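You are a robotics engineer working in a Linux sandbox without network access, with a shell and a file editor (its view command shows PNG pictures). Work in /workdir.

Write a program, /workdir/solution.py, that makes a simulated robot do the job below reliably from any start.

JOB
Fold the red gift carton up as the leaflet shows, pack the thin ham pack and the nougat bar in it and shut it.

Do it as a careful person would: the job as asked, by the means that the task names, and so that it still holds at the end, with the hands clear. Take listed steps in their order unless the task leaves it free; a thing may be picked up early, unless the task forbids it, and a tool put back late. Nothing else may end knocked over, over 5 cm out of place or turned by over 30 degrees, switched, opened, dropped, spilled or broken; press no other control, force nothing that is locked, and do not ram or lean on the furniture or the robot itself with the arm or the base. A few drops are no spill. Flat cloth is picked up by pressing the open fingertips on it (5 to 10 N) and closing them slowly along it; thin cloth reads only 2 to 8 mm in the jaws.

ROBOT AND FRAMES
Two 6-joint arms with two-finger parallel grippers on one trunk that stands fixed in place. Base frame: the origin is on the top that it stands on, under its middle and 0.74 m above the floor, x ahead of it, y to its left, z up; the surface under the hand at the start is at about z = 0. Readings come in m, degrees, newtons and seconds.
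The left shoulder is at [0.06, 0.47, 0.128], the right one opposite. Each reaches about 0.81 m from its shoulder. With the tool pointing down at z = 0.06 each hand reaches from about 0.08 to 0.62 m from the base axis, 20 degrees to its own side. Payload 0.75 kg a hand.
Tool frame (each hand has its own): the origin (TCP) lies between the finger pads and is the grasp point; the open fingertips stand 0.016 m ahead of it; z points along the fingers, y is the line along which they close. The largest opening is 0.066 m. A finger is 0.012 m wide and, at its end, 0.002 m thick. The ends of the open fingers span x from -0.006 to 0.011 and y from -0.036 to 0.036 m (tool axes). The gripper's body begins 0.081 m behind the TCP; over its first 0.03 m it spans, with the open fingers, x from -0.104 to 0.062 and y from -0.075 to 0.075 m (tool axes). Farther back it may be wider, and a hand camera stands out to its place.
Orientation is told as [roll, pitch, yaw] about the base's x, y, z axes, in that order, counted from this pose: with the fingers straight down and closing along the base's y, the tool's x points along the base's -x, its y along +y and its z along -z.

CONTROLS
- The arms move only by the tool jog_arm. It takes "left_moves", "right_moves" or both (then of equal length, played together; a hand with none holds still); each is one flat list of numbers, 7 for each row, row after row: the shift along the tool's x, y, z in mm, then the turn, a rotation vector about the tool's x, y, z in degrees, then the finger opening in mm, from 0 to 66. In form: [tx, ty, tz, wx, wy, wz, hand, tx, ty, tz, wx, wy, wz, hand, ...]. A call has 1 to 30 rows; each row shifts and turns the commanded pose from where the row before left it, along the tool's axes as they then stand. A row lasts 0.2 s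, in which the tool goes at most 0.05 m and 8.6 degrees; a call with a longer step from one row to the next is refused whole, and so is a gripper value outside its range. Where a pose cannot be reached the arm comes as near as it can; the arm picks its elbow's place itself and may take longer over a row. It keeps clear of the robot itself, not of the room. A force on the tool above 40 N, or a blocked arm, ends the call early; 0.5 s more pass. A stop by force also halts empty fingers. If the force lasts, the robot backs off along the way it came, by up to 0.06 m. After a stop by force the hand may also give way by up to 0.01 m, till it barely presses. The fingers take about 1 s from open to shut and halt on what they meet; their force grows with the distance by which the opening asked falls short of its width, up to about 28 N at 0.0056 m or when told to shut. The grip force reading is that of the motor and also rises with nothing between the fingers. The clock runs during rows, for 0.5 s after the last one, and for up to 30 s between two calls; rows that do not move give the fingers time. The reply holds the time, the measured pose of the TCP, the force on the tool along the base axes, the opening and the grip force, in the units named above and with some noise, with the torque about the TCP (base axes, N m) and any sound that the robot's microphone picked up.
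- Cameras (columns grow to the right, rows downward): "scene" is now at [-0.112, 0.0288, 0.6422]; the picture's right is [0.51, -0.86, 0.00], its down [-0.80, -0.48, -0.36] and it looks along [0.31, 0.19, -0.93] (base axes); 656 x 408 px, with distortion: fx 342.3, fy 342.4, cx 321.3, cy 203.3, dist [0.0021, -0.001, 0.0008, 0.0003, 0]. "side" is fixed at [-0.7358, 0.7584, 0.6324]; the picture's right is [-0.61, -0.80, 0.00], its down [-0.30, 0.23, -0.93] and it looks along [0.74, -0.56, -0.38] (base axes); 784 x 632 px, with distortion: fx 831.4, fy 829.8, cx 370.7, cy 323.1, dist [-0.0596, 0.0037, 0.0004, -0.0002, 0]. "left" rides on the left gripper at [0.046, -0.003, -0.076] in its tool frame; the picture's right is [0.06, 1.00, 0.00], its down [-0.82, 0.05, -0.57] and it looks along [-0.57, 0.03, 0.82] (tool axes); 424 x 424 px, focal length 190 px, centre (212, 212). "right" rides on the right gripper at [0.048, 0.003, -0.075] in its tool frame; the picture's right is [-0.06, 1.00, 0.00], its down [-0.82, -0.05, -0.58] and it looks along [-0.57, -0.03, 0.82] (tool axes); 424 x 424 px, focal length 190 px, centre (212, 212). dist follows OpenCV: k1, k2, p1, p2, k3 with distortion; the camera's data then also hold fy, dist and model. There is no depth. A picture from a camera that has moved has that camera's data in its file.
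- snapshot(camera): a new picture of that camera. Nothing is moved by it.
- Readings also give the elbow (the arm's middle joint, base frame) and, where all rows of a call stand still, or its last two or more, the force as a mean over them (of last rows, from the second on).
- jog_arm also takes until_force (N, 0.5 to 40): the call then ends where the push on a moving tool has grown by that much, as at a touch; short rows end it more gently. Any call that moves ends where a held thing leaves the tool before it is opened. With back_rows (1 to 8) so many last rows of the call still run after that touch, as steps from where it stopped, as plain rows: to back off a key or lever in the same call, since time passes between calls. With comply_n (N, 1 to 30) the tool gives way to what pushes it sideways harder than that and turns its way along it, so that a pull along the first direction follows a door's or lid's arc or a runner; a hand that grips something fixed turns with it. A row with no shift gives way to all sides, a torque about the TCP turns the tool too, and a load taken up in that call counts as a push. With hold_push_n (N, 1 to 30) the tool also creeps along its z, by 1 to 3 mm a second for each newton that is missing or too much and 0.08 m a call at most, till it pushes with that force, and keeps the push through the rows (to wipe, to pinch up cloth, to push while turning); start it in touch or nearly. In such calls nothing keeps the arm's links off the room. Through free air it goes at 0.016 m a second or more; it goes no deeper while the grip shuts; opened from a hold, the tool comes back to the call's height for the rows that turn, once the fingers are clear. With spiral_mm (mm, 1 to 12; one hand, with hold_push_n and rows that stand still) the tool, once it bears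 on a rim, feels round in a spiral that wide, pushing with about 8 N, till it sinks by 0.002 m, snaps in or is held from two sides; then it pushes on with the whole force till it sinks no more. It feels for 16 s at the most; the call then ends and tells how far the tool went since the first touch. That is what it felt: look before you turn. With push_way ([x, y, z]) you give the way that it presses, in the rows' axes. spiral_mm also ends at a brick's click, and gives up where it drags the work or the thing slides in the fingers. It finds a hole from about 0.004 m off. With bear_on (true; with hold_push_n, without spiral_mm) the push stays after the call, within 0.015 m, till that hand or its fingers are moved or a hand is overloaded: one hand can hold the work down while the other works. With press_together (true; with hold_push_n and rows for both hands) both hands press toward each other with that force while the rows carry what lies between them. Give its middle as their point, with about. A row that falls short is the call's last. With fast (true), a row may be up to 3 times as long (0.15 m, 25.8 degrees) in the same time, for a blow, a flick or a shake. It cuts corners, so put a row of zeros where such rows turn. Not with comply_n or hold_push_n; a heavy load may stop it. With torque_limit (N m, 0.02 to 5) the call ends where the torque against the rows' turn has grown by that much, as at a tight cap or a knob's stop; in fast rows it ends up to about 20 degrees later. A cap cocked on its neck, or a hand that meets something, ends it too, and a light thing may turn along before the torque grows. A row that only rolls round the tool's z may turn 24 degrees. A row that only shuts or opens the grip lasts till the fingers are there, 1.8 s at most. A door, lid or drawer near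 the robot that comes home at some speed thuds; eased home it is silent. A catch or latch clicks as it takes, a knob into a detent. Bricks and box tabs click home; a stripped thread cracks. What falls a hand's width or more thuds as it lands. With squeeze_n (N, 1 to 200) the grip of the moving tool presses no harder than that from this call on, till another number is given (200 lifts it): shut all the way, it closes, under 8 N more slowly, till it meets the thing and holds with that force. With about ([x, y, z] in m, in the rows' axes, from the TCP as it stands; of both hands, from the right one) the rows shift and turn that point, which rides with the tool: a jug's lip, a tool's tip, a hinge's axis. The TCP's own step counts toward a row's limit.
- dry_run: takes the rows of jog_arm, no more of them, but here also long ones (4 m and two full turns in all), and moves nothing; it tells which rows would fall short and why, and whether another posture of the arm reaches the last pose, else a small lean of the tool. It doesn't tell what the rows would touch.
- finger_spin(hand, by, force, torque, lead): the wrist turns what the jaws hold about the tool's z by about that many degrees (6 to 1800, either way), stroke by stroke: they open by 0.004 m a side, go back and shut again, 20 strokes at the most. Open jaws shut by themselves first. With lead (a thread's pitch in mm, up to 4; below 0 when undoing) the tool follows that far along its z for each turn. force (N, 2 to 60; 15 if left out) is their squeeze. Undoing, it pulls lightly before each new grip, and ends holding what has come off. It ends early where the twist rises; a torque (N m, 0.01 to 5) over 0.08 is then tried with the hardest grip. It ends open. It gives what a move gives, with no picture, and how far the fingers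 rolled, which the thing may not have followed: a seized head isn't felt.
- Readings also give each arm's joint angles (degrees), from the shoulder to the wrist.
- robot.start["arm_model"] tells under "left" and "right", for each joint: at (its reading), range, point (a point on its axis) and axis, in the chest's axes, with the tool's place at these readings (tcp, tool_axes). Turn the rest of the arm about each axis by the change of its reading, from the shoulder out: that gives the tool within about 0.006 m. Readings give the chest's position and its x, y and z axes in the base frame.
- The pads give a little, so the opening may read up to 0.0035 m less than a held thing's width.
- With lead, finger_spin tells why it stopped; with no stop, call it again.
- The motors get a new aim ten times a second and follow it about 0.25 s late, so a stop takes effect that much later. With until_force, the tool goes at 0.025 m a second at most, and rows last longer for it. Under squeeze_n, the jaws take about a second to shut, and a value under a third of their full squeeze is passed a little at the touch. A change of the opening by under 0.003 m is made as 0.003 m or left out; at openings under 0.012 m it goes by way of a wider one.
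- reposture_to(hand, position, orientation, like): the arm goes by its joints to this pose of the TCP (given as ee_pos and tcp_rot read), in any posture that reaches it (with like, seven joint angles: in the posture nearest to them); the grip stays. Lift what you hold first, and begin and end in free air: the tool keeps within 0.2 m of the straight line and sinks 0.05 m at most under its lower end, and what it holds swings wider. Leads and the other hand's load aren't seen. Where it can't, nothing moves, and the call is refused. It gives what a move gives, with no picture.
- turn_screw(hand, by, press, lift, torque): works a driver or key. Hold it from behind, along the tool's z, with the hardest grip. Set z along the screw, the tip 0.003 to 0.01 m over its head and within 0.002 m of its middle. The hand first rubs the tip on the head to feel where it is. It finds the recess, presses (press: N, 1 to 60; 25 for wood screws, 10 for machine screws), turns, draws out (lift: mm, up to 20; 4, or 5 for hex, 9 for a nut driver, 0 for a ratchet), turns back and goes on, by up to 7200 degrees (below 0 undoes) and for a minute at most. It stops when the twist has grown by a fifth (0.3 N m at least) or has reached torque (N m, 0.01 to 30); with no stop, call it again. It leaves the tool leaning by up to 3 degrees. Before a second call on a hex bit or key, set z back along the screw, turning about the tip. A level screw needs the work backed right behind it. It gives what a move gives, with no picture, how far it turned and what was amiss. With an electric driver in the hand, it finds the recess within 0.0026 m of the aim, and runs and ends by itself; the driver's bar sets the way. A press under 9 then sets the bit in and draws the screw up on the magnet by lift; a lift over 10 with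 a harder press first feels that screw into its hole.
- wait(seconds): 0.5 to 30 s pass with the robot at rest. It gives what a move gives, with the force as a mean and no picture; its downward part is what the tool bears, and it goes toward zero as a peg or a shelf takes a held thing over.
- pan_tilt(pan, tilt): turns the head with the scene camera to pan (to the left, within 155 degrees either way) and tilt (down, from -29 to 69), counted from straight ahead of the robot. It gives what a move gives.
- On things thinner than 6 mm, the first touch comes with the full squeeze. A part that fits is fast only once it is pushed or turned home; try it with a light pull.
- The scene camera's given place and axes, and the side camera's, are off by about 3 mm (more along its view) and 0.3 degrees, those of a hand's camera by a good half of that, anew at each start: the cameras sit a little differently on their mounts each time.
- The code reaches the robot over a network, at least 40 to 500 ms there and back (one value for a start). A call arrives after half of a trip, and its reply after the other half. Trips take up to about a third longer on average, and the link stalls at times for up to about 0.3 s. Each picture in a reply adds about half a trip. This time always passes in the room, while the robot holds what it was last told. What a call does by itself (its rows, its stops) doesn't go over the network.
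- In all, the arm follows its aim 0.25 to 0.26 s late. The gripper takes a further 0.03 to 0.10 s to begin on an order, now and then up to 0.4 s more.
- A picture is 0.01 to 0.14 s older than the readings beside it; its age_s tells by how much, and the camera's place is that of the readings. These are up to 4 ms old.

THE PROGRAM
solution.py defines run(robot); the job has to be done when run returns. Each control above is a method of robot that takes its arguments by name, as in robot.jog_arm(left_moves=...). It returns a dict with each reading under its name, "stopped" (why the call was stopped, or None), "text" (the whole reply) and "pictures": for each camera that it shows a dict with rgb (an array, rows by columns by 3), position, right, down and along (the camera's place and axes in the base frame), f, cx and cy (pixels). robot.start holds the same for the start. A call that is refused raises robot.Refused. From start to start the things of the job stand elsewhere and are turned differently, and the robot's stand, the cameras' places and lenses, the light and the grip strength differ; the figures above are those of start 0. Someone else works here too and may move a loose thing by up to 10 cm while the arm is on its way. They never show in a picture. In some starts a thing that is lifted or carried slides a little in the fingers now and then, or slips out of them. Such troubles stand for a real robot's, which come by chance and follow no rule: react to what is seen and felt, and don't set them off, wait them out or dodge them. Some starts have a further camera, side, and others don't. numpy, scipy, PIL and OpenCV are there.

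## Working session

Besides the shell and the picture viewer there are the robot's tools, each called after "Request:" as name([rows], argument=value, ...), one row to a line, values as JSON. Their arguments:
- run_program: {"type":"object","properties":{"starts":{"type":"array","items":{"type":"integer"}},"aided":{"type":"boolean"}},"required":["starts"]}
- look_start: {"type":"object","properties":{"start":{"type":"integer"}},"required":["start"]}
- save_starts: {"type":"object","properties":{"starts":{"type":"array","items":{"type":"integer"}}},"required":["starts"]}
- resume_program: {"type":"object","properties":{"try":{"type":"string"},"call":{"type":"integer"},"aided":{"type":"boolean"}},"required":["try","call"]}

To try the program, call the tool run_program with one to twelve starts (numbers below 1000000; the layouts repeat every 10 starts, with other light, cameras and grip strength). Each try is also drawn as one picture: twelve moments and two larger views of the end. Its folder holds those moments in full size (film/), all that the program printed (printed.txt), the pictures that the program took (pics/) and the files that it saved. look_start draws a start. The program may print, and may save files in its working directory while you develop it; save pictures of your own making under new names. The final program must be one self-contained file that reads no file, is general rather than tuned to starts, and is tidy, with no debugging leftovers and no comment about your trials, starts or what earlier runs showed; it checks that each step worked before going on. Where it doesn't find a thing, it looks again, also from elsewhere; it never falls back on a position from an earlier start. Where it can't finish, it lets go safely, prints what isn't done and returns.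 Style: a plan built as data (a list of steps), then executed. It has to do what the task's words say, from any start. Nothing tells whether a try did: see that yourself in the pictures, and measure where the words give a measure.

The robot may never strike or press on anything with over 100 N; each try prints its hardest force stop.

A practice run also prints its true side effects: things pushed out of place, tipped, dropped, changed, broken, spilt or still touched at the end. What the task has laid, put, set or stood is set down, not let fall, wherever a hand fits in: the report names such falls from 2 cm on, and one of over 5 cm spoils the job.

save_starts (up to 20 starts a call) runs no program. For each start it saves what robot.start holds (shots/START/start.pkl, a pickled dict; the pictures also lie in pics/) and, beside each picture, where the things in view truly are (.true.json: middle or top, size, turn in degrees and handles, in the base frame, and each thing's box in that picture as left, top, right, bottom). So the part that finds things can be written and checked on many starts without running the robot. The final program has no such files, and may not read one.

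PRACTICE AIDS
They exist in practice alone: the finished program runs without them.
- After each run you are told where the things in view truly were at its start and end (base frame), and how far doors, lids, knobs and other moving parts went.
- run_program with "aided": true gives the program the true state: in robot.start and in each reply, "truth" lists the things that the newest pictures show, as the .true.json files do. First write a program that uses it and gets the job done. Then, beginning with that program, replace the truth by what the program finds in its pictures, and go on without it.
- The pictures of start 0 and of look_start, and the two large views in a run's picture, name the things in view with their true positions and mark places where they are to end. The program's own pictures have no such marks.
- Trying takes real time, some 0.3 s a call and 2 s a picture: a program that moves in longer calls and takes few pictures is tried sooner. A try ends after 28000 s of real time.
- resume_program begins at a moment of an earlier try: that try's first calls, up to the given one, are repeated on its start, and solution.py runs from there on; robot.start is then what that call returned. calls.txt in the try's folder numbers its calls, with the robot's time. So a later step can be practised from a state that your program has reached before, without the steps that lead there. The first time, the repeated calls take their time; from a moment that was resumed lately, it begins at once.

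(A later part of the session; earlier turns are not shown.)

```bash
cd /workdir && cat src/c_cell.py src/d_table.py
```

```text
# ---------------------------------------------------------------- arms and cameras together

SCENE = "scene"
WORK_PLACE = np.array([295.0, 0.0, -90.0])
LOOKOUTS = (((230, -40, 260), aim(0, 15, 0)), ((450, -20, 230), aim(-90, 5, -90)), ((250, -130, 240), aim(0)))
SPREADS = {"x": 6, "y": 6, "yaw": 3, "front": 2, "back": 4, "lid": 8, "tuck": 8, "left wing": 5, "right wing": 5}


class Cell(Rig):
    """The arms, the cameras with their calibration, and what is known of the carton."""

    def __init__(self, robot):
        super().__init__(robot)
        self.mounts = {}
        for hand, arm in self.arms.items():
            tip, axes = arm.read_pose(robot.start)
            picture = Picture(robot.start["pictures"][hand])
            self.mounts[hand] = axes.T @ (picture.position - tip), axes.T @ picture.axes
        self.camera_errors = {camera: np.zeros(6) for camera in (LEFT, RIGHT, SCENE)}
        self.shape = None                   # the carton as it was last seen
        self.folds = {}                     # the angles that its hinges are taken to have
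        self.holds = dict.fromkeys(SIDE)    # where each hand holds it down
        self.places = {}                    # where the goods were last seen

    def camera_pose(self, hand, q, error):
        tip, axes = forward(hand, q)
        offset, mount = self.mounts[hand]
        return tip + axes @ (offset + error[:3]), axes @ turn(*error[3:]) @ mount

    def picture(self, camera):
        """A new picture, with its camera where calibration puts it."""
        picture = Picture(self.robot.snapshot(camera=camera)["pictures"][camera])
        error = self.camera_errors[camera]
        if camera == SCENE:
            return picture.moved(error[:3], error[3:], picture.position)
        arm, (offset, mount) = self.arms[camera], self.mounts[camera]
        axes = picture.axes @ mount.T
        read = arm.read_joints(self.reading)
        joints = inverse(camera, picture.position - axes @ offset, axes, read)
        picture.joints = read if joints is None else joints
        picture.position, picture.axes = self.camera_pose(camera, picture.joints + arm.offset, error)
        return picture

    def fit_carton(self, shape, pictures, loose):
        """The carton near `shape`, or None; each hinge in `loose` may be at any of its angles."""
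        for hinge, angles in loose.items():
            angle = max(angles, key=lambda angle: sum(agreement({**shape, hinge: angle}, p) for p in pictures)
                        - 0.5 * abs(angle - shape[hinge]))
            shape = {**shape, hinge: angle}
        shape, points, share = fit(shape, pictures, {**SPREADS, **dict.fromkeys(loose, 8)})
        return shape if points > 45 and share > 0.6 else None

    def look(self, loose=None, cameras=(SCENE,)):
        """Find the carton anew, and let waypoints count from it."""
        shape = {**flat_blank(place_of(self.shape)), **self.folds}
        pictures = [self.picture(camera) for camera in cameras]
        found = (self.fit_carton(shape, pictures, loose or {})
                 or self.fit_carton(find_carton(shape, pictures[0], 150, 45), pictures, loose or {}))
        if found is None:
            raise Failed("the carton isn't seen in the shape that it should have")
        self.shape = found
        self.use_carton_frame()
        return found

    def use_carton_frame(self):
        self.use_frame(place_of(self.shape), mirrored=True)

    def park(self, hand):
        """Take a hand that is in free air up and out to its own side."""
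        self.use_frame(WORK_PLACE, mirrored=True)
        tip, _ = self.pose(hand)
        self.move(hand, To((*tip[:2], max(tip[2], 110)), push=(0, 0, 0)), To((340, 10, 190), aim(0, 15, 0), free=True))
        if self.shape:
            self.use_carton_frame()

    def survey(self):
        """Pictures of the whole table, one after another: the head's, then the hands' from above."""
        yield self.picture(SCENE)
        for hand in SIDE:
            for point, axes in LOOKOUTS:
                self.use_frame(WORK_PLACE, mirrored=True)
                self.move(hand, To(point, axes, OPEN, free=True), To(seconds=0.4))
                picture = self.picture(hand)
                self.park(hand)
                yield picture


# ---------------------------------------------------------------- finding the blank, and calibration

# Views of the flat blank: the camera's side, the hand's lean, where it leans, the distance.
VIEWS = ((90, 25, -60, 240), (90, 20, 60, 240), (45, 40, -45, 230), (0, 35, 45, 250), (0, 50, 0, 270),
         (-60, 40, -45, 280), (-90, 55, 25, 260), (-110, 50, 0, 300), (-120, 25, -60, 300))
SIGHT = np.array([-0.28, 0.0, 0.96])    # the hand camera's best line of sight, in the tool's axes


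def find_blank(cell, attempt):
    cell.robot.pan_tilt(pan=0, tilt=58)
    for hand in SIDE:
        cell.anchor(hand)
        cell.park(hand)
    for picture in cell.survey():
        cell.shape = cell.fit_carton(find_carton(flat_blank((250, 0, 0)), picture, 400, 180), [picture], {})
        if cell.shape:
            return
    raise Failed("the flat carton isn't seen")


def sight_blank(cell, hand, views):
    """Joint angles, and the camera's place and axes in the blank's frame, for each view in reach."""
    blank = flat_blank(place_of(cell.shape))
    middle = on_table(place_of(blank), MIDDLE)
    outward = SIDE[hand] * (SHOULDER[hand] + [200, 0, 0] - middle)
    cell.use_frame((*middle[:2], azimuth(outward)), mirrored=True)
    sightings = []
    for camera, lean, toward, distance in views:
        axes = aim(camera, lean, toward)
        tip = [20, -10, 0] - axes @ (distance * SIGHT + cell.mounts[hand][0])
        wrist = cell.to_base(hand, tip - 215 * axes[:, 2], axes)[0]
        ways = To(tip, axes, OPEN, free=True), To(seconds=0.4)
        if wrist[0] > 480 or np.linalg.norm((wrist - SHOULDER[hand])[:2]) < 130 or not cell.can_move(hand, *ways):
            continue
        cell.move(hand, *ways)
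        picture = cell.picture(hand)
        shape, points, share = fit(find_carton(blank, picture, 70, 10), [picture],
                                   dict(zip(CAMERA, (15, 15, 15, 4, 4, 4))), (20, 12, 7, 4, 2.5, 2))
        if points > 100 and share > 0.7:
            seen, rotation = corrected(picture, shape), turn(z=-shape["yaw"])
            sightings.append((picture.joints, rotation @ (seen.position - on_table(place_of(shape))),
                              rotation @ seen.axes))
    cell.park(hand)
    return sightings


def calibrate(cell, attempt, views, least):
    """Find the joints' offsets and the cameras' errors from views of the flat blank."""
    before = place_of(cell.look())
    sightings = {hand: sight_blank(cell, hand, views) for hand in SIDE}
    picture = cell.picture(SCENE)
    if max(apart(place_of(cell.look()), before)) > 2 or min(map(len, sightings.values())) < least:
        raise Failed("too few steady views of the blank")
    arm_spreads = [3, 3, 3, 3, 3, 3, 2, 2, 2, 0.2, 0.2, 0.2]
    spreads = np.array([4, 4, 0.5, *arm_spreads, *arm_spreads])

    def misses(steps):
        figures, found = steps * spreads, [steps]
        place = before + figures[:3]
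        for hand, errors in zip(SIDE, figures[3:].reshape(2, 12)):
            for joints, position, axes in sightings[hand]:
                model_position, model_axes = cell.camera_pose(hand, joints + errors[:6], errors[6:])
                position, axes = on_table(place, position), turn(z=place[2]) @ axes
                found += [(position - model_position + (axes - model_axes) @ [0, -60, 170]) / 0.7,
                          turn_vector(axes @ model_axes.T) / 0.2]
        return np.concatenate(found)

    result = least_squares(misses, np.zeros(len(spreads)), loss="soft_l1", f_scale=2)
    if np.median(np.abs(result.fun[len(spreads):])) > 2:
        raise Failed("the views of the blank don't agree")
    figures = result.x * spreads
    for hand, errors in zip(SIDE, figures[3:].reshape(2, 12)):
        arm = cell.arms[hand]
        arm.q, arm.offset, cell.camera_errors[hand] = arm.q + errors[:6] - arm.offset, errors[:6], errors[6:]
    cell.shape = flat_blank(before + figures[:3])
    shape, _, _ = fit(cell.shape, [picture], dict(zip(CAMERA, (3, 3, 4, 0.3, 0.3, 0.3))))
    cell.camera_errors[SCENE] = cell.camera_errors[SCENE] + [shape[key] for key in CAMERA]
    cell.use_carton_frame()


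# ---------------------------------------------------------------- handling the goods

GRIP_HEIGHT = 8.0
GENTLE, FIRM = 5, 200                   # the grip's squeeze
ALL_YAWS = range(0, 360, 10)
SPARE_PLACES = {LEFT: ((90, 255, 90), (280, 490, 90), (330, 560, 0), (40, 190, 90)),
                RIGHT: ((90, -255, 90), (30, -190, 90))}


def hand_for(place):
    return LEFT if place[1] > 0 else RIGHT


def without_carton(cell, picture):
    """The picture with bare table where the carton is."""
    picture = copy(picture)
    hidden = cv2.dilate(silhouette(cell.shape, picture), np.ones((3, 3), np.uint8)) > 0
    picture.tones = np.where(hidden[..., None], np.median(picture.tones[picture.wood > 0], 0), picture.tones)
    return picture


def locate(cell, goods, skip=0):
    """Look the table over for a thing, leaving out the first `skip` views."""
    for picture in islice(cell.survey(), skip, None):
        score, place = goods.find(without_carton(cell, picture), (200, 100, goods.size[2]), 520, ALL_YAWS, 4)
        if score > 0.6:
            cell.places[goods] = place
            return place
    raise Failed(f"the {goods.name} isn't seen")


def grasp_axes(hand, place):
    """Tool axes with the jaws across a thing and the gripper's long side away from the head's mast."""
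    home = azimuth(SHOULDER[hand][:2] - place[:2])
    camera = home + wrap(2 * (place[2] - home)) / 2
    if np.linalg.norm(on_table((*place[:2], camera), (-100, 0, 0))) < 85:
        camera += 180
    return aim(camera)


def pick(cell, goods):
    """Take a thing up from near where it was last seen, and give the hand that has it."""
    place = cell.places[goods]
    hand = hand_for(place)
    for _ in range(4):
        cell.use_frame()
        cell.move(hand, To((*place[:2], 100), grasp_axes(hand, place), OPEN, free=True), To(seconds=0.4))
        picture, before = without_carton(cell, cell.picture(hand)), place
        _, place = goods.find(picture, (*place[:2], goods.size[2]), 120, ALL_YAWS, 4)
        score, place = goods.find(picture, (*place[:2], goods.size[2]), 8, place[2] + np.arange(-8, 9, 2), 1)
        if score < 0.55:
            raise Failed(f"the {goods.name} isn't where it was")
        if apart(place, before)[0] < 20:
            break
    cell.places[goods] = place
    cell.move(hand, To((*place[:2], 45), grasp_axes(hand, place)), To((*place[:2], GRIP_HEIGHT), speed=60))
    cell.move(hand, To(gap=0, seconds=2), squeeze_n=GENTLE)
    check_grip(cell, hand, goods)
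    cell.move(hand, To((*place[:2], 40), speed=80), carrying=True)
    return hand


def check_grip(cell, hand, goods):
    if abs(cell.width(hand) - goods.size[1]) > 6:
        raise Failed(f"the {goods.name} isn't in the hand")


def let_go_of(cell, hand):
    cell.arms[hand].gap = min(OPEN, cell.width(hand) + 7)
    cell.move(hand, To(seconds=0.8), squeeze_n=FIRM)


def room_round(cell, place):
    """How far a thing at `place` is from the blank's way to the work place and from the hands at work."""
    start = place_of(cell.shape)
    outline = on_table(start, np.pad(np.concatenate(list(RIMS.values()))[:, 0], ((0, 0), (0, 1))))[:, :2]
    goal = on_table(WORK_PLACE, MIDDLE)[:2]
    shift = goal - on_table(start, MIDDLE)[:2]
    swept = outline + np.linspace(0, 1, 8)[:, None, None] * shift
    to_hands = max(150 - place[0], abs(place[1]) - 400) + 30
    return min(np.linalg.norm(swept - place[:2], axis=-1).min() - 40, np.linalg.norm(goal - place[:2]) - 270, to_hands)


def put_aside(cell, attempt, goods):
    """Move a thing out of the way of the work, if it lies in it."""
    cell.look()
    place = locate(cell, goods, attempt // 2)
    if room_round(cell, place) > 45:
        return
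    picture = without_carton(cell, cell.picture(SCENE))

    def merit(spot):
        bare = picture.from_above(picture.wood, (*spot[:2], 0), spot[2], (65, 35), 5).mean()
        return min(room_round(cell, spot), 50) + 200 * min(bare, 0.9)

    spot = np.array(max(SPARE_PLACES[hand_for(place)], key=merit), float)
    if apart(spot, place)[0] < 25:
        return
    hand = pick(cell, goods)
    cell.move(hand, To((*spot[:2], 40), grasp_axes(hand, spot), free=True), carrying=True)
    cell.move(hand, To((*spot[:2], GRIP_HEIGHT - 1), speed=50), carrying=True)
    check_grip(cell, hand, goods)
    let_go_of(cell, hand)
    cell.move(hand, To((*spot[:2], 30), speed=80))
    cell.park(hand)
    if apart(locate(cell, goods), spot)[0] > 40:
        raise Failed(f"the {goods.name} isn't where it was put")


# ---------------------------------------------------------------- sliding the blank to the work place

FOLLOWS = 0.7           # the share of a pressing finger's travel that the card goes along
GYRATION = 107.0        # radius of the blank's friction on the table
DRAG_FORCE = 8.0
MAP_STEP, MAP_HALF = 5, 700


def at_cells(grid, points):
    """The values of a map round the origin at the given points."""
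    cells = np.clip(np.round((points + MAP_HALF) / MAP_STEP).astype(int), 0, len(grid) - 1)
    return grid[cells[..., 1], cells[..., 0]]


def blank_map():
    """Where the flat blank is, about its middle and less a margin."""
    grid = np.zeros((2 * MAP_HALF // MAP_STEP + 1,) * 2, np.uint8)
    for *_, outline in PANELS.values():
        cv2.fillPoly(grid, [np.round((np.array(outline) - MIDDLE[:2] + MAP_HALF) / MAP_STEP).astype(np.int32)], 1)
    return cv2.erode(grid, np.ones((7, 7), np.uint8))


def obstacle_map(cell):
    """Where the table isn't seen to be bare, with a margin."""
    picture = cell.picture(SCENE)
    own = cv2.dilate(silhouette(cell.shape, picture), np.ones((5, 5), np.uint8))
    free = picture.from_above(np.maximum(picture.wood, own), np.zeros(3), 0, (MAP_HALF, MAP_HALF), MAP_STEP)
    taken = cv2.morphologyEx((free < 0.5).astype(np.uint8), cv2.MORPH_OPEN, np.ones((4, 4), np.uint8))
    return cv2.dilate(taken, np.ones((7, 7), np.uint8))


def strokes(place, obstacles, random, count=30000):
    """Strokes of a finger on the blank (from, to, the blank's place after it), the most helpful first."""
    def spun(points, yaw):
        x, y = np.moveaxis(points, -1, 0)
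        return np.stack([x * cos(yaw) - y * sin(yaw), x * sin(yaw) + y * cos(yaw)], -1)

    card, tips = blank_map(), np.array([(197, -38), (197, 38), (57, 226), (110, -88)]) - MIDDLE[:2]
    tips = np.vstack([tips, tips * [-1, 1]])
    middle, yaw = np.tile(on_table(place, MIDDLE)[:2], (count, 1)), np.full(count, place[2])
    start = middle + random.uniform(-200, 200, (count, 2)) * random.uniform(0.3, 1.5, (count, 1))
    travel = spun(np.exp(random.uniform(np.log(10), np.log(330), (count, 1))) * [1, 0], random.uniform(0, 360, count))
    cost = np.zeros(count)
    for share in np.arange(9) / 8:
        finger = start + share * travel
        lever, step = finger - middle, FOLLOWS * travel / 8 * (share < 1)
        usable = at_cells(card, spun(lever, -yaw)) & (np.linalg.norm(finger, axis=1) > 170) & (finger[:, 0] < 420)
        cost += 1e4 * (usable == 0) + 12 * at_cells(obstacles, middle[:, None] + spun(tips, yaw[:, None])).sum(1)
        spin = (lever[:, 0] * step[:, 1] - lever[:, 1] * step[:, 0]) / (GYRATION ** 2 + np.sum(lever ** 2, 1))
        middle, yaw = middle + step - spin[:, None] * spun(lever, 90), yaw + np.degrees(spin)
    cost += np.linalg.norm(middle - on_table(WORK_PLACE, MIDDLE)[:2], axis=1) + 3 * np.abs(wrap(yaw - WORK_PLACE[2]))
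    for i in np.argsort(cost)[:300]:
        yield start[i], start[i] + travel[i], (*(middle[i] - spun(MIDDLE[:2], yaw[i])), yaw[i])


def stroke_ways(hand, start, end):
    axes = aim(azimuth(SHOULDER[hand][:2] - (start + end) / 2))
    drag = 0.45 * DRAG_FORCE * (end - start) / np.linalg.norm(end - start)
    return (To((*start, 50), axes, 0, free=True), To((*start, 12)), To((*start, CARD), speed=40),
            To(push=(0, 0, -DRAG_FORCE)), To(push=(*drag, -DRAG_FORCE)), To((*end, CARD), speed=90),
            To(push=(0, 0, 0)), To((*end, 60)))


def slide_blank(cell, attempt):
    """Draw the blank with a fingertip, stroke by stroke, to where both hands can work on it."""
    cell.look()
    obstacles, random, busy = obstacle_map(cell), np.random.default_rng(attempt), None
    for _ in range(16):
        distance, angle = apart(place_of(cell.shape), WORK_PLACE)
        if distance < 8 and angle < 2.5:
            return cell.park(busy) if busy else None
        cell.use_frame()
        hand, ways, place = next(
            ((hand, stroke_ways(hand, start, end), place)
             for start, end, place in strokes(place_of(cell.shape), obstacles, random)
             for hand in ((busy, OTHER[busy]) if busy else SIDE)
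             if all(190 < np.linalg.norm(point - SHOULDER[hand][:2]) < 565 for point in (start, end))
             and cell.can_move(hand, *stroke_ways(hand, start, end))), (None, None, None))
        if hand is None:
            break
        if busy not in (None, hand):
            cell.park(busy)
            cell.use_frame()
        busy = hand
        cell.move(hand, *ways)
        cell.shape = find_carton(flat_blank(place), cell.picture(SCENE), 100, 30)
        cell.look()
    raise Failed("the blank doesn't come to the work place")
```

```bash
cd /workdir && cat src/e_fold.py src/f_plan.py
```

```text
# ---------------------------------------------------------------- holding the carton down
#
# From here on points are in the carton's frame, with +x on each hand's own side.

FRONT, BACK, OUT, IN = (0, -1, 0), (0, 1, 0), (1, 0, 0), (-1, 0, 0)
SLACK = (0, 0, 0)


@dataclass(frozen=True, eq=False)
class Hold:
    """Shut fingertips bearing on the carton: the tool's axes, and the way from free air to the spot."""
    axes: object
    path: tuple
    inward: float = 0.0


ON_BACK_WALL = Hold(aim(0, 42, 10), ((20, 50, 80), (-5, 70, 45), (-5, 70, 13), (-5, 70, 3)))
ON_FLOOR = Hold(aim(0, 35, 65), ((30, 10, 90), (15, 10, 55), (15, 10, 13), (15, 10, 3)))
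ON_MIDDLE = Hold(aim(90, 23, -72), ((120, -50, 100), (10, -12, 75), (10, 11, 13), (10, 12, 3)))
ON_FLAT_END = Hold(aim(0, 35, 0), ((150, -10, 100), (136, 5, 70), (136, 5, 13), (136, 5, 3)))
ON_FLOOR_END = Hold(aim(0, 47, 0), ((110, -30, 100), (74, 0, 80), (74, 0, 13), (74, 0, 3)))
ON_END_WALL = Hold(aim(0, 62, 0), ((130, -40, 100), (74, -5, 70), (74, -5, 59)), 3)
ON_WALL_TOP = Hold(aim(0, 62, 0), ((140, -40, 100), (83, -5, 70), (83, -5, 59)))
REST = To((200, -45, 115), aim(0, 50, 0), free=True)


def release(cell, hand):
    spot, cell.holds[hand] = cell.holds[hand], None
    if spot:
        tip, _ = cell.pose(hand)
        cell.move(hand, To(push=SLACK), To(tip + (0, 0, 12), speed=60), *(To(point) for point in spot.path[-3::-1]))


def rest(cell, hand):
    release(cell, hand)
    cell.move(hand, REST)


def hold(cell, hand, spot, attempt=0, look=True):
    """Hold the carton down with one hand, and see where that has left it."""
    if cell.holds[OTHER[hand]]:
        rest(cell, OTHER[hand])
    if cell.holds[hand] is not spot:
        release(cell, hand)
        cell.move(hand, To(spot.path[0], spot.axes, 0, free=True))
        if look:
            cell.look()
        force = 24 - 3 * (attempt % 2)
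        cell.holds[hand] = spot
        cell.move(hand, *(To(point) for point in spot.path[1:-1]), To(spot.path[-1], speed=40),
                  To(push=(0, 0, -force)), To(push=(-spot.inward, 0, -force)))
    if look:
        cell.look()
        if np.linalg.norm(cell.pose(hand)[0] - spot.path[-1]) > 14:
            raise Failed("the holding hand is off its spot")


def check_fold(cell, hinge, low, high, angles, cameras=(SCENE,)):
    """See that a hinge stands between two angles; `angles` are those it may have come to."""
    angle = cell.look({hinge: angles}, cameras)[hinge]
    if not low <= angle <= high:
        cell.folds[hinge] = angle
        raise Failed(f"the {hinge} stands at {angle:.0f} degrees")


# ---------------------------------------------------------------- the long walls
#
# Card springs back by about two fifths of its fold, so each fold is taken well past its
# angle and held there for some seconds.

def crease_back_hinge(cell, attempt, hand):
    """With the back wall held down, lift all that lies before it by the blank's front edge.

    No finger gets under flat card, so the finger pushes on the edge and lifts it by friction.
    The crease then keeps that edge off the table.
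    """
    def lifted(angle, inward, upward, **pace):
        push = (0, inward * cos(angle) + upward * sin(angle), upward * cos(angle) - inward * sin(angle))
        return To((30, 43.5 - 140 * cos(angle), 1.5 + 140 * sin(angle)), jaw=FRONT, push=push, **pace)

    extra = 2 * attempt
    cell.move(hand, To((60, -120, 130), aim(0, 10, -90), 40, free=True))
    hold(cell, OTHER[hand], ON_BACK_WALL, attempt)
    cell.move(hand, To((30, -106, 40), jaw=FRONT), To((30, -106, 10), jaw=FRONT), To((30, -106, 0), jaw=FRONT, speed=40),
              To(push=(0, 0, -5), seconds=0.4), To((30, -96.5, 0), jaw=FRONT, push=(0, 17 + extra, -5), seconds=1))
    cell.move(hand, To(seconds=0.6), lifted(2, 14 + extra, 0.5, seconds=0.6),
              *(lifted(angle, force + extra, up, speed=25)
                for angle, force, up in ((8, 13, 1.5), (16, 13, 2), (24, 12, 2), (31, 12, 2))))
    cell.pause(4)
    cell.move(hand, lifted(18, 3, 0, speed=60), To((30, -112, 40), jaw=FRONT, push=SLACK))
    cell.folds["floor"] = 11
    check_fold(cell, "floor", 7, 25, range(0, 26, 3))


def raise_front_wall(cell, attempt, hand):
    """Put a finger under the lifted front wall, press the floor down, and fold the wall over."""
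    def behind(angle, **way):
        return To((45, -43.5 - 42 * cos(angle), 1.5 + 42 * sin(angle)), jaw=FRONT, **way)

    if attempt:
        cell.move(hand, To((60, -130, 130), aim(0, 32, -90), 56, free=True))
        hold(cell, OTHER[hand], ON_BACK_WALL, attempt, look=False)
    cell.move(hand, To((45, -112, 30), aim(0, 32, -90), 56, jaw=FRONT), To((45, -112, 9), jaw=FRONT),
              To((45, -84, 8), jaw=FRONT, speed=50))
    hold(cell, OTHER[hand], ON_FLOOR, attempt, look=False)
    cell.folds.update(floor=0, back=12, front=max(17, cell.folds.get("front", 0)))
    cell.look()
    cell.move(hand, *(behind(angle - 3, gap=gap, push=(0, 5 * sin(angle), 5 * cos(angle)), speed=35)
                      for angle, gap in ((30, 50), (45, 40), (60, 32), (75, 28), (90, 28), (105, 28), (120, 28),
                                         (134, 28), (148, 28))))
    cell.pause(9)
    cell.move(hand, *(behind(angle, push=SLACK, speed=70) for angle in (120, 100, 75)), To((45, -60, 90), jaw=FRONT),
              To((110, -20, 120)))
    rest(cell, hand)
    cell.folds["front"] = 85
    check_fold(cell, "front", 70, 100, range(5, 86, 10))


def raise_back_wall(cell, attempt, hand):
    """Take the lid's side edge between the jaws and swing it over, with the back wall."""
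    def caged(angle, x=55, gap=34, speed=80):
        return To((x, 43.5 + 152 * cos(angle - 1), 1.5 + 152 * sin(angle - 1)),
                  aim(min(angle - 90, (angle - 90) / 4), 60, 0), gap, jaw=(0, sin(angle), -cos(angle)), speed=speed)

    holder = OTHER[hand]
    hold(cell, holder, ON_MIDDLE, attempt)
    start = cell.shape["back"] + 0.6 * cell.shape["lid"]
    cell.move(hand, replace(caged(max(start + 6, 24), 150), free=True), caged(start - 1, 110, 40), caged(start - 1, 55, 40, 60))
    if start < 40:
        cell.move(hand, *(caged(angle) for angle in range(25, 86, 10)))
        cell.pause(3)
        cell.move(hand, *(caged(angle, speed=100) for angle in (70, 55, 42)))
        start = 42
    hold(cell, holder, ON_FLAT_END, attempt, look=False)
    cell.move(hand, *(caged(angle) for angle in np.linspace(start + 12, 154, 11)))
    cell.pause(9)
    cell.move(hand, *(caged(angle, speed=100) for angle in (135, 120, 105, 92, 82)), caged(82, 140))
    rest(cell, hand)
    cell.folds.update(back=84, lid=8)
    check_fold(cell, "back", 75, 95, range(4, 100, 8))


# ---------------------------------------------------------------- the ends

def fold_ear(cell, attempt, hand, wall):
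    """Sweep an ear in and pinch it against its wall, from where it springs back to square."""
    way = 1 if wall == "front" else -1

    def at(x, depth, z, lean=54, jaw=(0, way, 0), **pace):
        return To((x, way * (depth - 43.5 - z * cos(84)), z), aim(0, lean, 0), jaw=jaw, **pace)

    hold(cell, OTHER[hand], ON_MIDDLE, attempt)
    cell.move(hand, at(150, -22, 50, gap=48, free=True), at(112, -20, 12), at(112, -6, 12, speed=60),
              at(111, 8, 12, speed=40), at(104, 21, 12, speed=40), at(92, 29, 13, speed=50))
    cell.move(hand, at(78, 29, 18, 57, speed=50), at(66, 24, 24, 60, speed=50), at(62, 15, 24, 60, speed=50),
              at(61, 5.5, 24, 60, None, gap=14, seconds=0.8))
    cell.pause(2.7)
    cell.move(hand, at(64, 22, 24, 60, gap=44, seconds=0.8), at(125, 22, 24, 60), at(175, 22, 50, 55))
    rest(cell, hand)
    cell.folds[f"{hand} {wall} ear"] = 89
    check_fold(cell, f"{hand} {wall} ear", 55, 125, range(-1, 90, 15))


def lift_end_flap(cell, attempt, hand):
    """Lift an end flap by friction on its edge, so that it keeps a gap for a finger."""
    def lifted(angle, inward, upward, radius=55, speed=30):
        push = (-inward * cos(angle) - upward * sin(angle), 0, upward * cos(angle) - inward * sin(angle))
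        return To((142 + radius * cos(angle), -18, 1.5 + radius * sin(angle)), jaw=OUT, push=push, speed=speed)

    extra = 2 * attempt
    hold(cell, OTHER[hand], ON_MIDDLE, attempt)
    cell.move(hand, To((225, -18, 80), tilt(-90, 10, 0), 40, jaw=OUT, free=True), To((207, -18, 10), jaw=OUT),
              To((207, -18, 0), jaw=OUT, speed=40), To(push=(0, 0, -5), seconds=0.4),
              To((197, -18, 0), jaw=OUT, push=(-11 - extra, 0, -5), seconds=1))
    cell.move(hand, To(seconds=0.6), *(lifted(angle, force + extra, up) for angle, force, up in
                                       ((3, 9, 0.5), (12, 8, 2), (25, 7, 2), (40, 6, 2), (52, 5, 2))))
    cell.pause(2.5)
    cell.move(hand, lifted(30, 1, 0, 57, 40), To((212, -18, 25), jaw=OUT, push=SLACK), To((260, -18, 60), jaw=OUT))
    cell.folds[f"{hand} wall top"] = 18
    check_fold(cell, f"{hand} wall top", 10, 50, range(0, 41, 6))


def close_end(cell, attempt, hand, spot):
    """Raise an outer wall, roll the inner wall over the ears, and press it till its tab clicks."""
    def outer(radius, angle, lean=None, gap=None, speed=60):
        return To((85.6 + radius * cos(angle), 0, 1.5 + radius * sin(angle)), lean and tilt(-90, *lean), gap,
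                  jaw=OUT, speed=speed)

    def inner(radius, angle, jaw, lean=None, gap=None, **pace):
        return To((79 - radius * sin(angle), 0, 54.6 + radius * cos(angle)), lean and tilt(-90, *lean), gap,
                  jaw=jaw, **pace)

    hold(cell, OTHER[hand], spot, attempt)
    clicks = cell.clicks
    cell.move(hand, To((235, 0, 60), tilt(-90, 34, 0), 50, jaw=OUT, free=True), To((215, 0, 25), jaw=OUT),
              To((212, 0, 7), jaw=OUT), To((186, 0, 6), jaw=OUT, speed=40))
    cell.move(hand, outer(94, 12, speed=40), outer(88, 28), outer(88, 45, (34, 10), 40), outer(88, 62, (32, 12), 34),
              outer(88, 80, (30, 12), 30), inner(34, 20, OUT, speed=60))
    cell.move(hand, inner(34, 50, OUT, speed=40), inner(34, 85, OUT, (25, 14), 26, speed=30),
              inner(34, 85, OUT, gap=0, seconds=0.8))
    cell.move(hand, inner(35, 70, None, (3, 16), speed=60), inner(35, 70, IN, gap=62, seconds=1.8))
    cell.move(hand, inner(35, 76, IN, (24, 16), speed=60), inner(35, 90, IN, gap=49, seconds=0.8))
    cell.move(hand, inner(37, 112, IN, (16, 18), 46, speed=30), inner(41, 135, IN, (8, 18), 40, speed=30),
              inner(44, 155, IN, (5, 20), 29, speed=30))
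    cell.move(hand, To((82.3, 0, 14), tilt(-90, 3, 20), 0, seconds=1.6))
    cell.move(hand, To(push=(0, 0, -8), seconds=1), To(seconds=1))
    cell.move(hand, To(push=SLACK), To(gap=28, seconds=0.8), To((82.3, -20, 80), speed=60), To((130, -50, 100)))
    cell.folds.update({f"{hand} {panel}": 90 for panel in ("outer wall", "wall top", "inner wall")})
    if cell.clicks == clicks:
        cell.move(hand, To((130, -40, 100), aim(0, 62, 0), 0, free=True), To((74, -5, 70)), To((74, -5, 59), speed=40),
                  To(push=(0, 0, -20), seconds=1))
        cell.move(hand, To(push=SLACK), To((76, -5, 75), speed=60), To((130, -40, 100)))
    rest(cell, hand)
    if cell.clicks == clicks:
        raise Failed(f"the {hand} end hasn't clicked home")
    cell.folds.update(front=88, back=88)
    check_fold(cell, f"{hand} outer wall", 78, 100, range(0, 91, 10))


# ---------------------------------------------------------------- the lid

def fold_wing(cell, attempt, hand):
    """Sweep a wing in and pinch it against the lid, from where it springs back to square."""
    def at(x, depth, push=SLACK, jaw=FRONT, **pace):
        return To((x, lid - depth, 106), aim(0, 68, 0), jaw=jaw, push=push, **pace)

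    hold(cell, OTHER[hand], ON_MIDDLE, attempt)
    lid = 43 + 53 * cos(cell.shape["back"]) + 52 * cos(cell.shape["back"] + cell.shape["lid"])
    cell.move(hand, To((170, 20, 110), aim(0, 68, 0), 48, free=True), at(150, -25), at(108, -23))
    cell.move(hand, at(108, -8, speed=60), at(108, 12, (0, -4, 0), speed=40), at(102, 28, (-2, -3, 0), speed=40),
              at(86, 35, (-3, -1, 0), speed=50))
    cell.move(hand, at(68, 31, (-3, 1, 0), speed=50), at(56, 24, (-2, 2, 0), speed=50), at(52, 15, speed=50),
              at(51, 4.5, jaw=None, gap=13, seconds=0.8))
    cell.pause(4.7)
    cell.move(hand, at(56, 22, gap=44, seconds=0.8), at(135, 22))
    rest(cell, hand)
    cell.folds.update({f"{hand} wing": 95, "lid": 5})
    check_fold(cell, f"{hand} wing", 75, 130, range(5, 96, 15))


def on_lid(lid, along, above=0.0):
    """(y, z) of a point on the lid, or `above` its outside, for the lid's angle from upright."""
    return np.array([44 - along * sin(lid) + above * cos(lid), 54.5 + along * cos(lid) + above * sin(lid)])


def on_tuck(lid, tuck, along, above=0.0):
    return on_lid(lid, 83.8) + on_lid(lid + tuck, along, above) - on_lid(0, 0)


def fold_tuck(cell, attempt, hand):
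    """Take the tuck flap by its side, fold it, and bend the lid back out of the way of packing."""
    def at(lid, tuck, along=14, **way):
        return To((25 + 0.6 * (along - 14), *on_tuck(lid, tuck, along)), rolled(lid + tuck, 35), **way)

    hold(cell, OTHER[hand], ON_MIDDLE, attempt)
    start = np.array([cell.shape["back"] + cell.shape["lid"] - 90, cell.shape["tuck"]])
    bent, sprung = np.array([-68, 98]), np.array([-40, 52])
    cell.move(hand, To((150, 10, 160)), at(*start, 70, gap=40, free=True), at(*start, speed=80), To(gap=0, seconds=1.2))
    cell.move(hand, *(at(*angles, speed=80) for angles in np.linspace(start, bent, 11)[1:]))
    cell.pause(4.7)
    cell.move(hand, *(at(*angles, speed=80) for angles in np.linspace(bent, sprung, 5)[1:]), To(gap=40, seconds=1),
              at(*sprung, 70), To((150, 20, 190)))
    rest(cell, hand)
    cell.folds.update(lid=-33, tuck=50)
    check_fold(cell, "lid", -55, -18, range(-53, 18, 10))
    check_fold(cell, "tuck", 30, 75, range(0, 81, 10))


def lies_inside(cell, hand, goods, level):
    """Whether the hand's camera, over the carton, shows a thing lying in it."""
    picture = cell.picture(hand)
    yaws = [cell.shape["yaw"] + half + angle for half in (0, 180) for angle in range(-18, 19, 3)]
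    score, _ = goods.find(picture, (cell.shape["x"], cell.shape["y"], level + goods.size[2]), 24, yaws, 1.5, 0)
    return score > 0.5


def pack(cell, attempt, goods, level):
    """Lay a thing in the middle of the carton, on what lies at the height `level`."""
    approach = To((130, -100, 85), aim(0), free=True), To((20, -50, 85), rolled(5, 0)), To((0, -3, 85))
    leave = To((0, -3, 95), speed=80), To((20, -50, 95)), To((150, -90, 110))
    for hand in SIDE:
        release(cell, hand)
        cell.park(hand)
    cell.look()
    if attempt:
        hand = hand_for(cell.places[goods])
        cell.move(hand, replace(approach[0], gap=45), *approach[1:])
        inside = lies_inside(cell, hand, goods, level)
        cell.move(hand, *leave)
        cell.park(hand)
        if inside:
            return
        locate(cell, goods, attempt // 3)
    hand = pick(cell, goods)
    cell.look()
    cell.move(hand, To((160, -130, 45), aim(0), free=True), *approach, carrying=True)
    check_grip(cell, hand, goods)
    cell.look()
    tip, _ = cell.pose(hand)
    top = cell.to_base(hand, tip + (0, 0, goods.size[2] - GRIP_HEIGHT), np.eye(3))[0]
    score, held = goods.find(cell.picture(hand), top, 30, cell.shape["yaw"] + np.array([0, 180]), 1.5, 0)
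    slid = (cell.frame[hand].T @ (on_table(held) - top))[0] if score > 0.5 else 0
    cell.move(hand, To((-slid, 1, 60)), To((-slid, 2, level + GRIP_HEIGHT + 2), speed=40), carrying=True)
    let_go_of(cell, hand)
    cell.move(hand, To((-slid, 0, 70), speed=80), leave[0])
    inside = lies_inside(cell, hand, goods, level)
    cell.move(hand, *leave[1:])
    cell.park(hand)
    if not inside:
        raise Failed(f"the {goods.name} isn't seen in the carton")


def shut_lid(cell, attempt, hand):
    """Push the lid over, bend the tuck flap in between the jaws, guide it behind the front wall, and press."""
    def closing(lid, force, radial=0.0):
        return 0, radial * sin(lid) - force * cos(lid), -force * sin(lid) - radial * cos(lid)

    def behind(lid, roll, out, gap, force=2.5, **pace):
        point = on_lid(lid, 61, 2 + 6 * sin(out) * abs(sin(lid - roll))) if lid > 0 else on_lid(lid, 83.8) + (4, -23)
        return To((20, *point), rolled(roll, out), gap, closing(lid, force), BACK, **pace)

    def caged(lid, tuck, force, radial, seconds=0.8):
        rear, fore = on_lid(lid, 60, 1.5), on_tuck(lid, tuck, 26, 1.5)
        roll = azimuth(rear - fore)
        middle = (rear + fore) / 2 + 1.5 * np.array([-sin(roll), cos(roll)])
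        return To((20, *middle), rolled(roll, 15), np.linalg.norm(rear - fore), closing(lid, force, radial), seconds=seconds)

    holder = OTHER[hand]
    rest(cell, holder)
    hold(cell, holder, ON_WALL_TOP, attempt)
    cell.move(hand, To((150, 40, 200), rolled(-25, 40), 0, free=True), To((70, 120, 170)), To((20, 112, 102), speed=80))
    cell.move(hand, *(behind(lid, min(-27, -0.85 * lid), 31.6 - 0.3 * lid, 0, speed=60) for lid in range(-28, 53, 10)))
    cell.move(hand, behind(52, -46, 15, 50, seconds=1.6))
    cell.move(hand, caged(50, 60, 2.5, 0, 1.4))
    cell.move(hand, caged(48, 80, 2.3, 3), caged(48, 100, 2.3, 4.5), caged(49, 118, 2.3, 5))
    cell.move(hand, caged(58, 118, 2.5, 5), caged(68, 116, 2.5, 4.5))
    cell.move(hand, behind(70, 20, 15, 48, 3, seconds=1), behind(72, -12, 15, 48, 3, seconds=1))
    rest(cell, holder)
    cell.move(hand, behind(80, -12, 15, 48, 4, speed=40), behind(90, -12, 15, 48, 5, speed=40),
              To(push=(0, 0, -8), seconds=0.6))
    cell.pause(6)
    cell.move(hand, To(push=SLACK), To(cell.pose(hand)[0] + (0, 0, 25), speed=80), To((150, -30, 130)))
    rest(cell, hand)
    cell.pause(4)
    cell.folds.update(lid=91, tuck=89)
    check_fold(cell, "lid", 82, 100, range(1, 92, 10))


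# ---------------------------------------------------------------- the plan

ATTEMPTS = 4
PLAN = [
    ("find the blank", find_blank, ()),
    ("calibrate roughly", calibrate, (VIEWS[::2], 2)),
    ("put the nougat bar aside", put_aside, (NOUGAT,)),
    ("put the ham pack aside", put_aside, (HAM,)),
    ("slide the blank between the arms", slide_blank, ()),
    ("calibrate finely", calibrate, (VIEWS, 5)),
    ("crease the back wall's hinge", crease_back_hinge, (RIGHT,)),
    ("raise the front wall", raise_front_wall, (RIGHT,)),
    ("raise the back wall", raise_back_wall, (RIGHT,)),
    ("fold the right back ear in", fold_ear, (RIGHT, "back")),
    ("fold the right front ear in", fold_ear, (RIGHT, "front")),
    ("lift the right end flap", lift_end_flap, (RIGHT,)),
    ("close the right end", close_end, (RIGHT, ON_FLOOR_END)),
    ("fold the left back ear in", fold_ear, (LEFT, "back")),
    ("fold the left front ear in", fold_ear, (LEFT, "front")),
    ("lift the left end flap", lift_end_flap, (LEFT,)),
    ("close the left end", close_end, (LEFT, ON_END_WALL)),
    ("fold the left wing", fold_wing, (LEFT,)),
    ("fold the right wing", fold_wing, (RIGHT,)),
    ("fold the tuck flap", fold_tuck, (RIGHT,)),
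    ("pack the ham", pack, (HAM, CARD)),
    ("pack the nougat", pack, (NOUGAT, CARD + HAM.size[2])),
    ("shut the lid", shut_lid, (RIGHT,)),
]


def withdraw(cell):
    """Let go with both hands, from wherever they are, and take them clear."""
    for hand in sorted(SIDE, key=lambda hand: cell.holds[hand] is not None):
        try:
            if cell.holds[hand]:
                cell.use_carton_frame()
                release(cell, hand)
            else:
                tip, axes = cell.pose(hand)
                cell.arms[hand].gap = min(OPEN, cell.width(hand) + 10)
                cell.move(hand, To(push=SLACK, seconds=0.8), squeeze_n=FIRM)
                if tip[2] < 150:
                    cell.move(hand, To(tip - 60 * axes[:, 2] + (0, 0, 10), speed=80))
            cell.park(hand)
        except (Failed, cell.robot.Refused) as trouble:
            print(f"The {hand} hand didn't get clear: {trouble}.")


def carry_out(cell, name, action, arguments):
    for attempt in range(ATTEMPTS):
        try:
            action(cell, attempt, *arguments)
            return True
        except (Failed, cell.robot.Refused) as trouble:
            print(f"Attempt {attempt + 1} to {name} failed: {trouble}.")
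            withdraw(cell)
    return False


def run(robot):
    cell = Cell(robot)
    for index, step in enumerate(PLAN):
        if not carry_out(cell, *step):
            print("Not done: " + "; ".join(name for name, _, _ in PLAN[index:]) + ".")
            return
    withdraw(cell)
    print("The carton is folded, packed and shut.")
```

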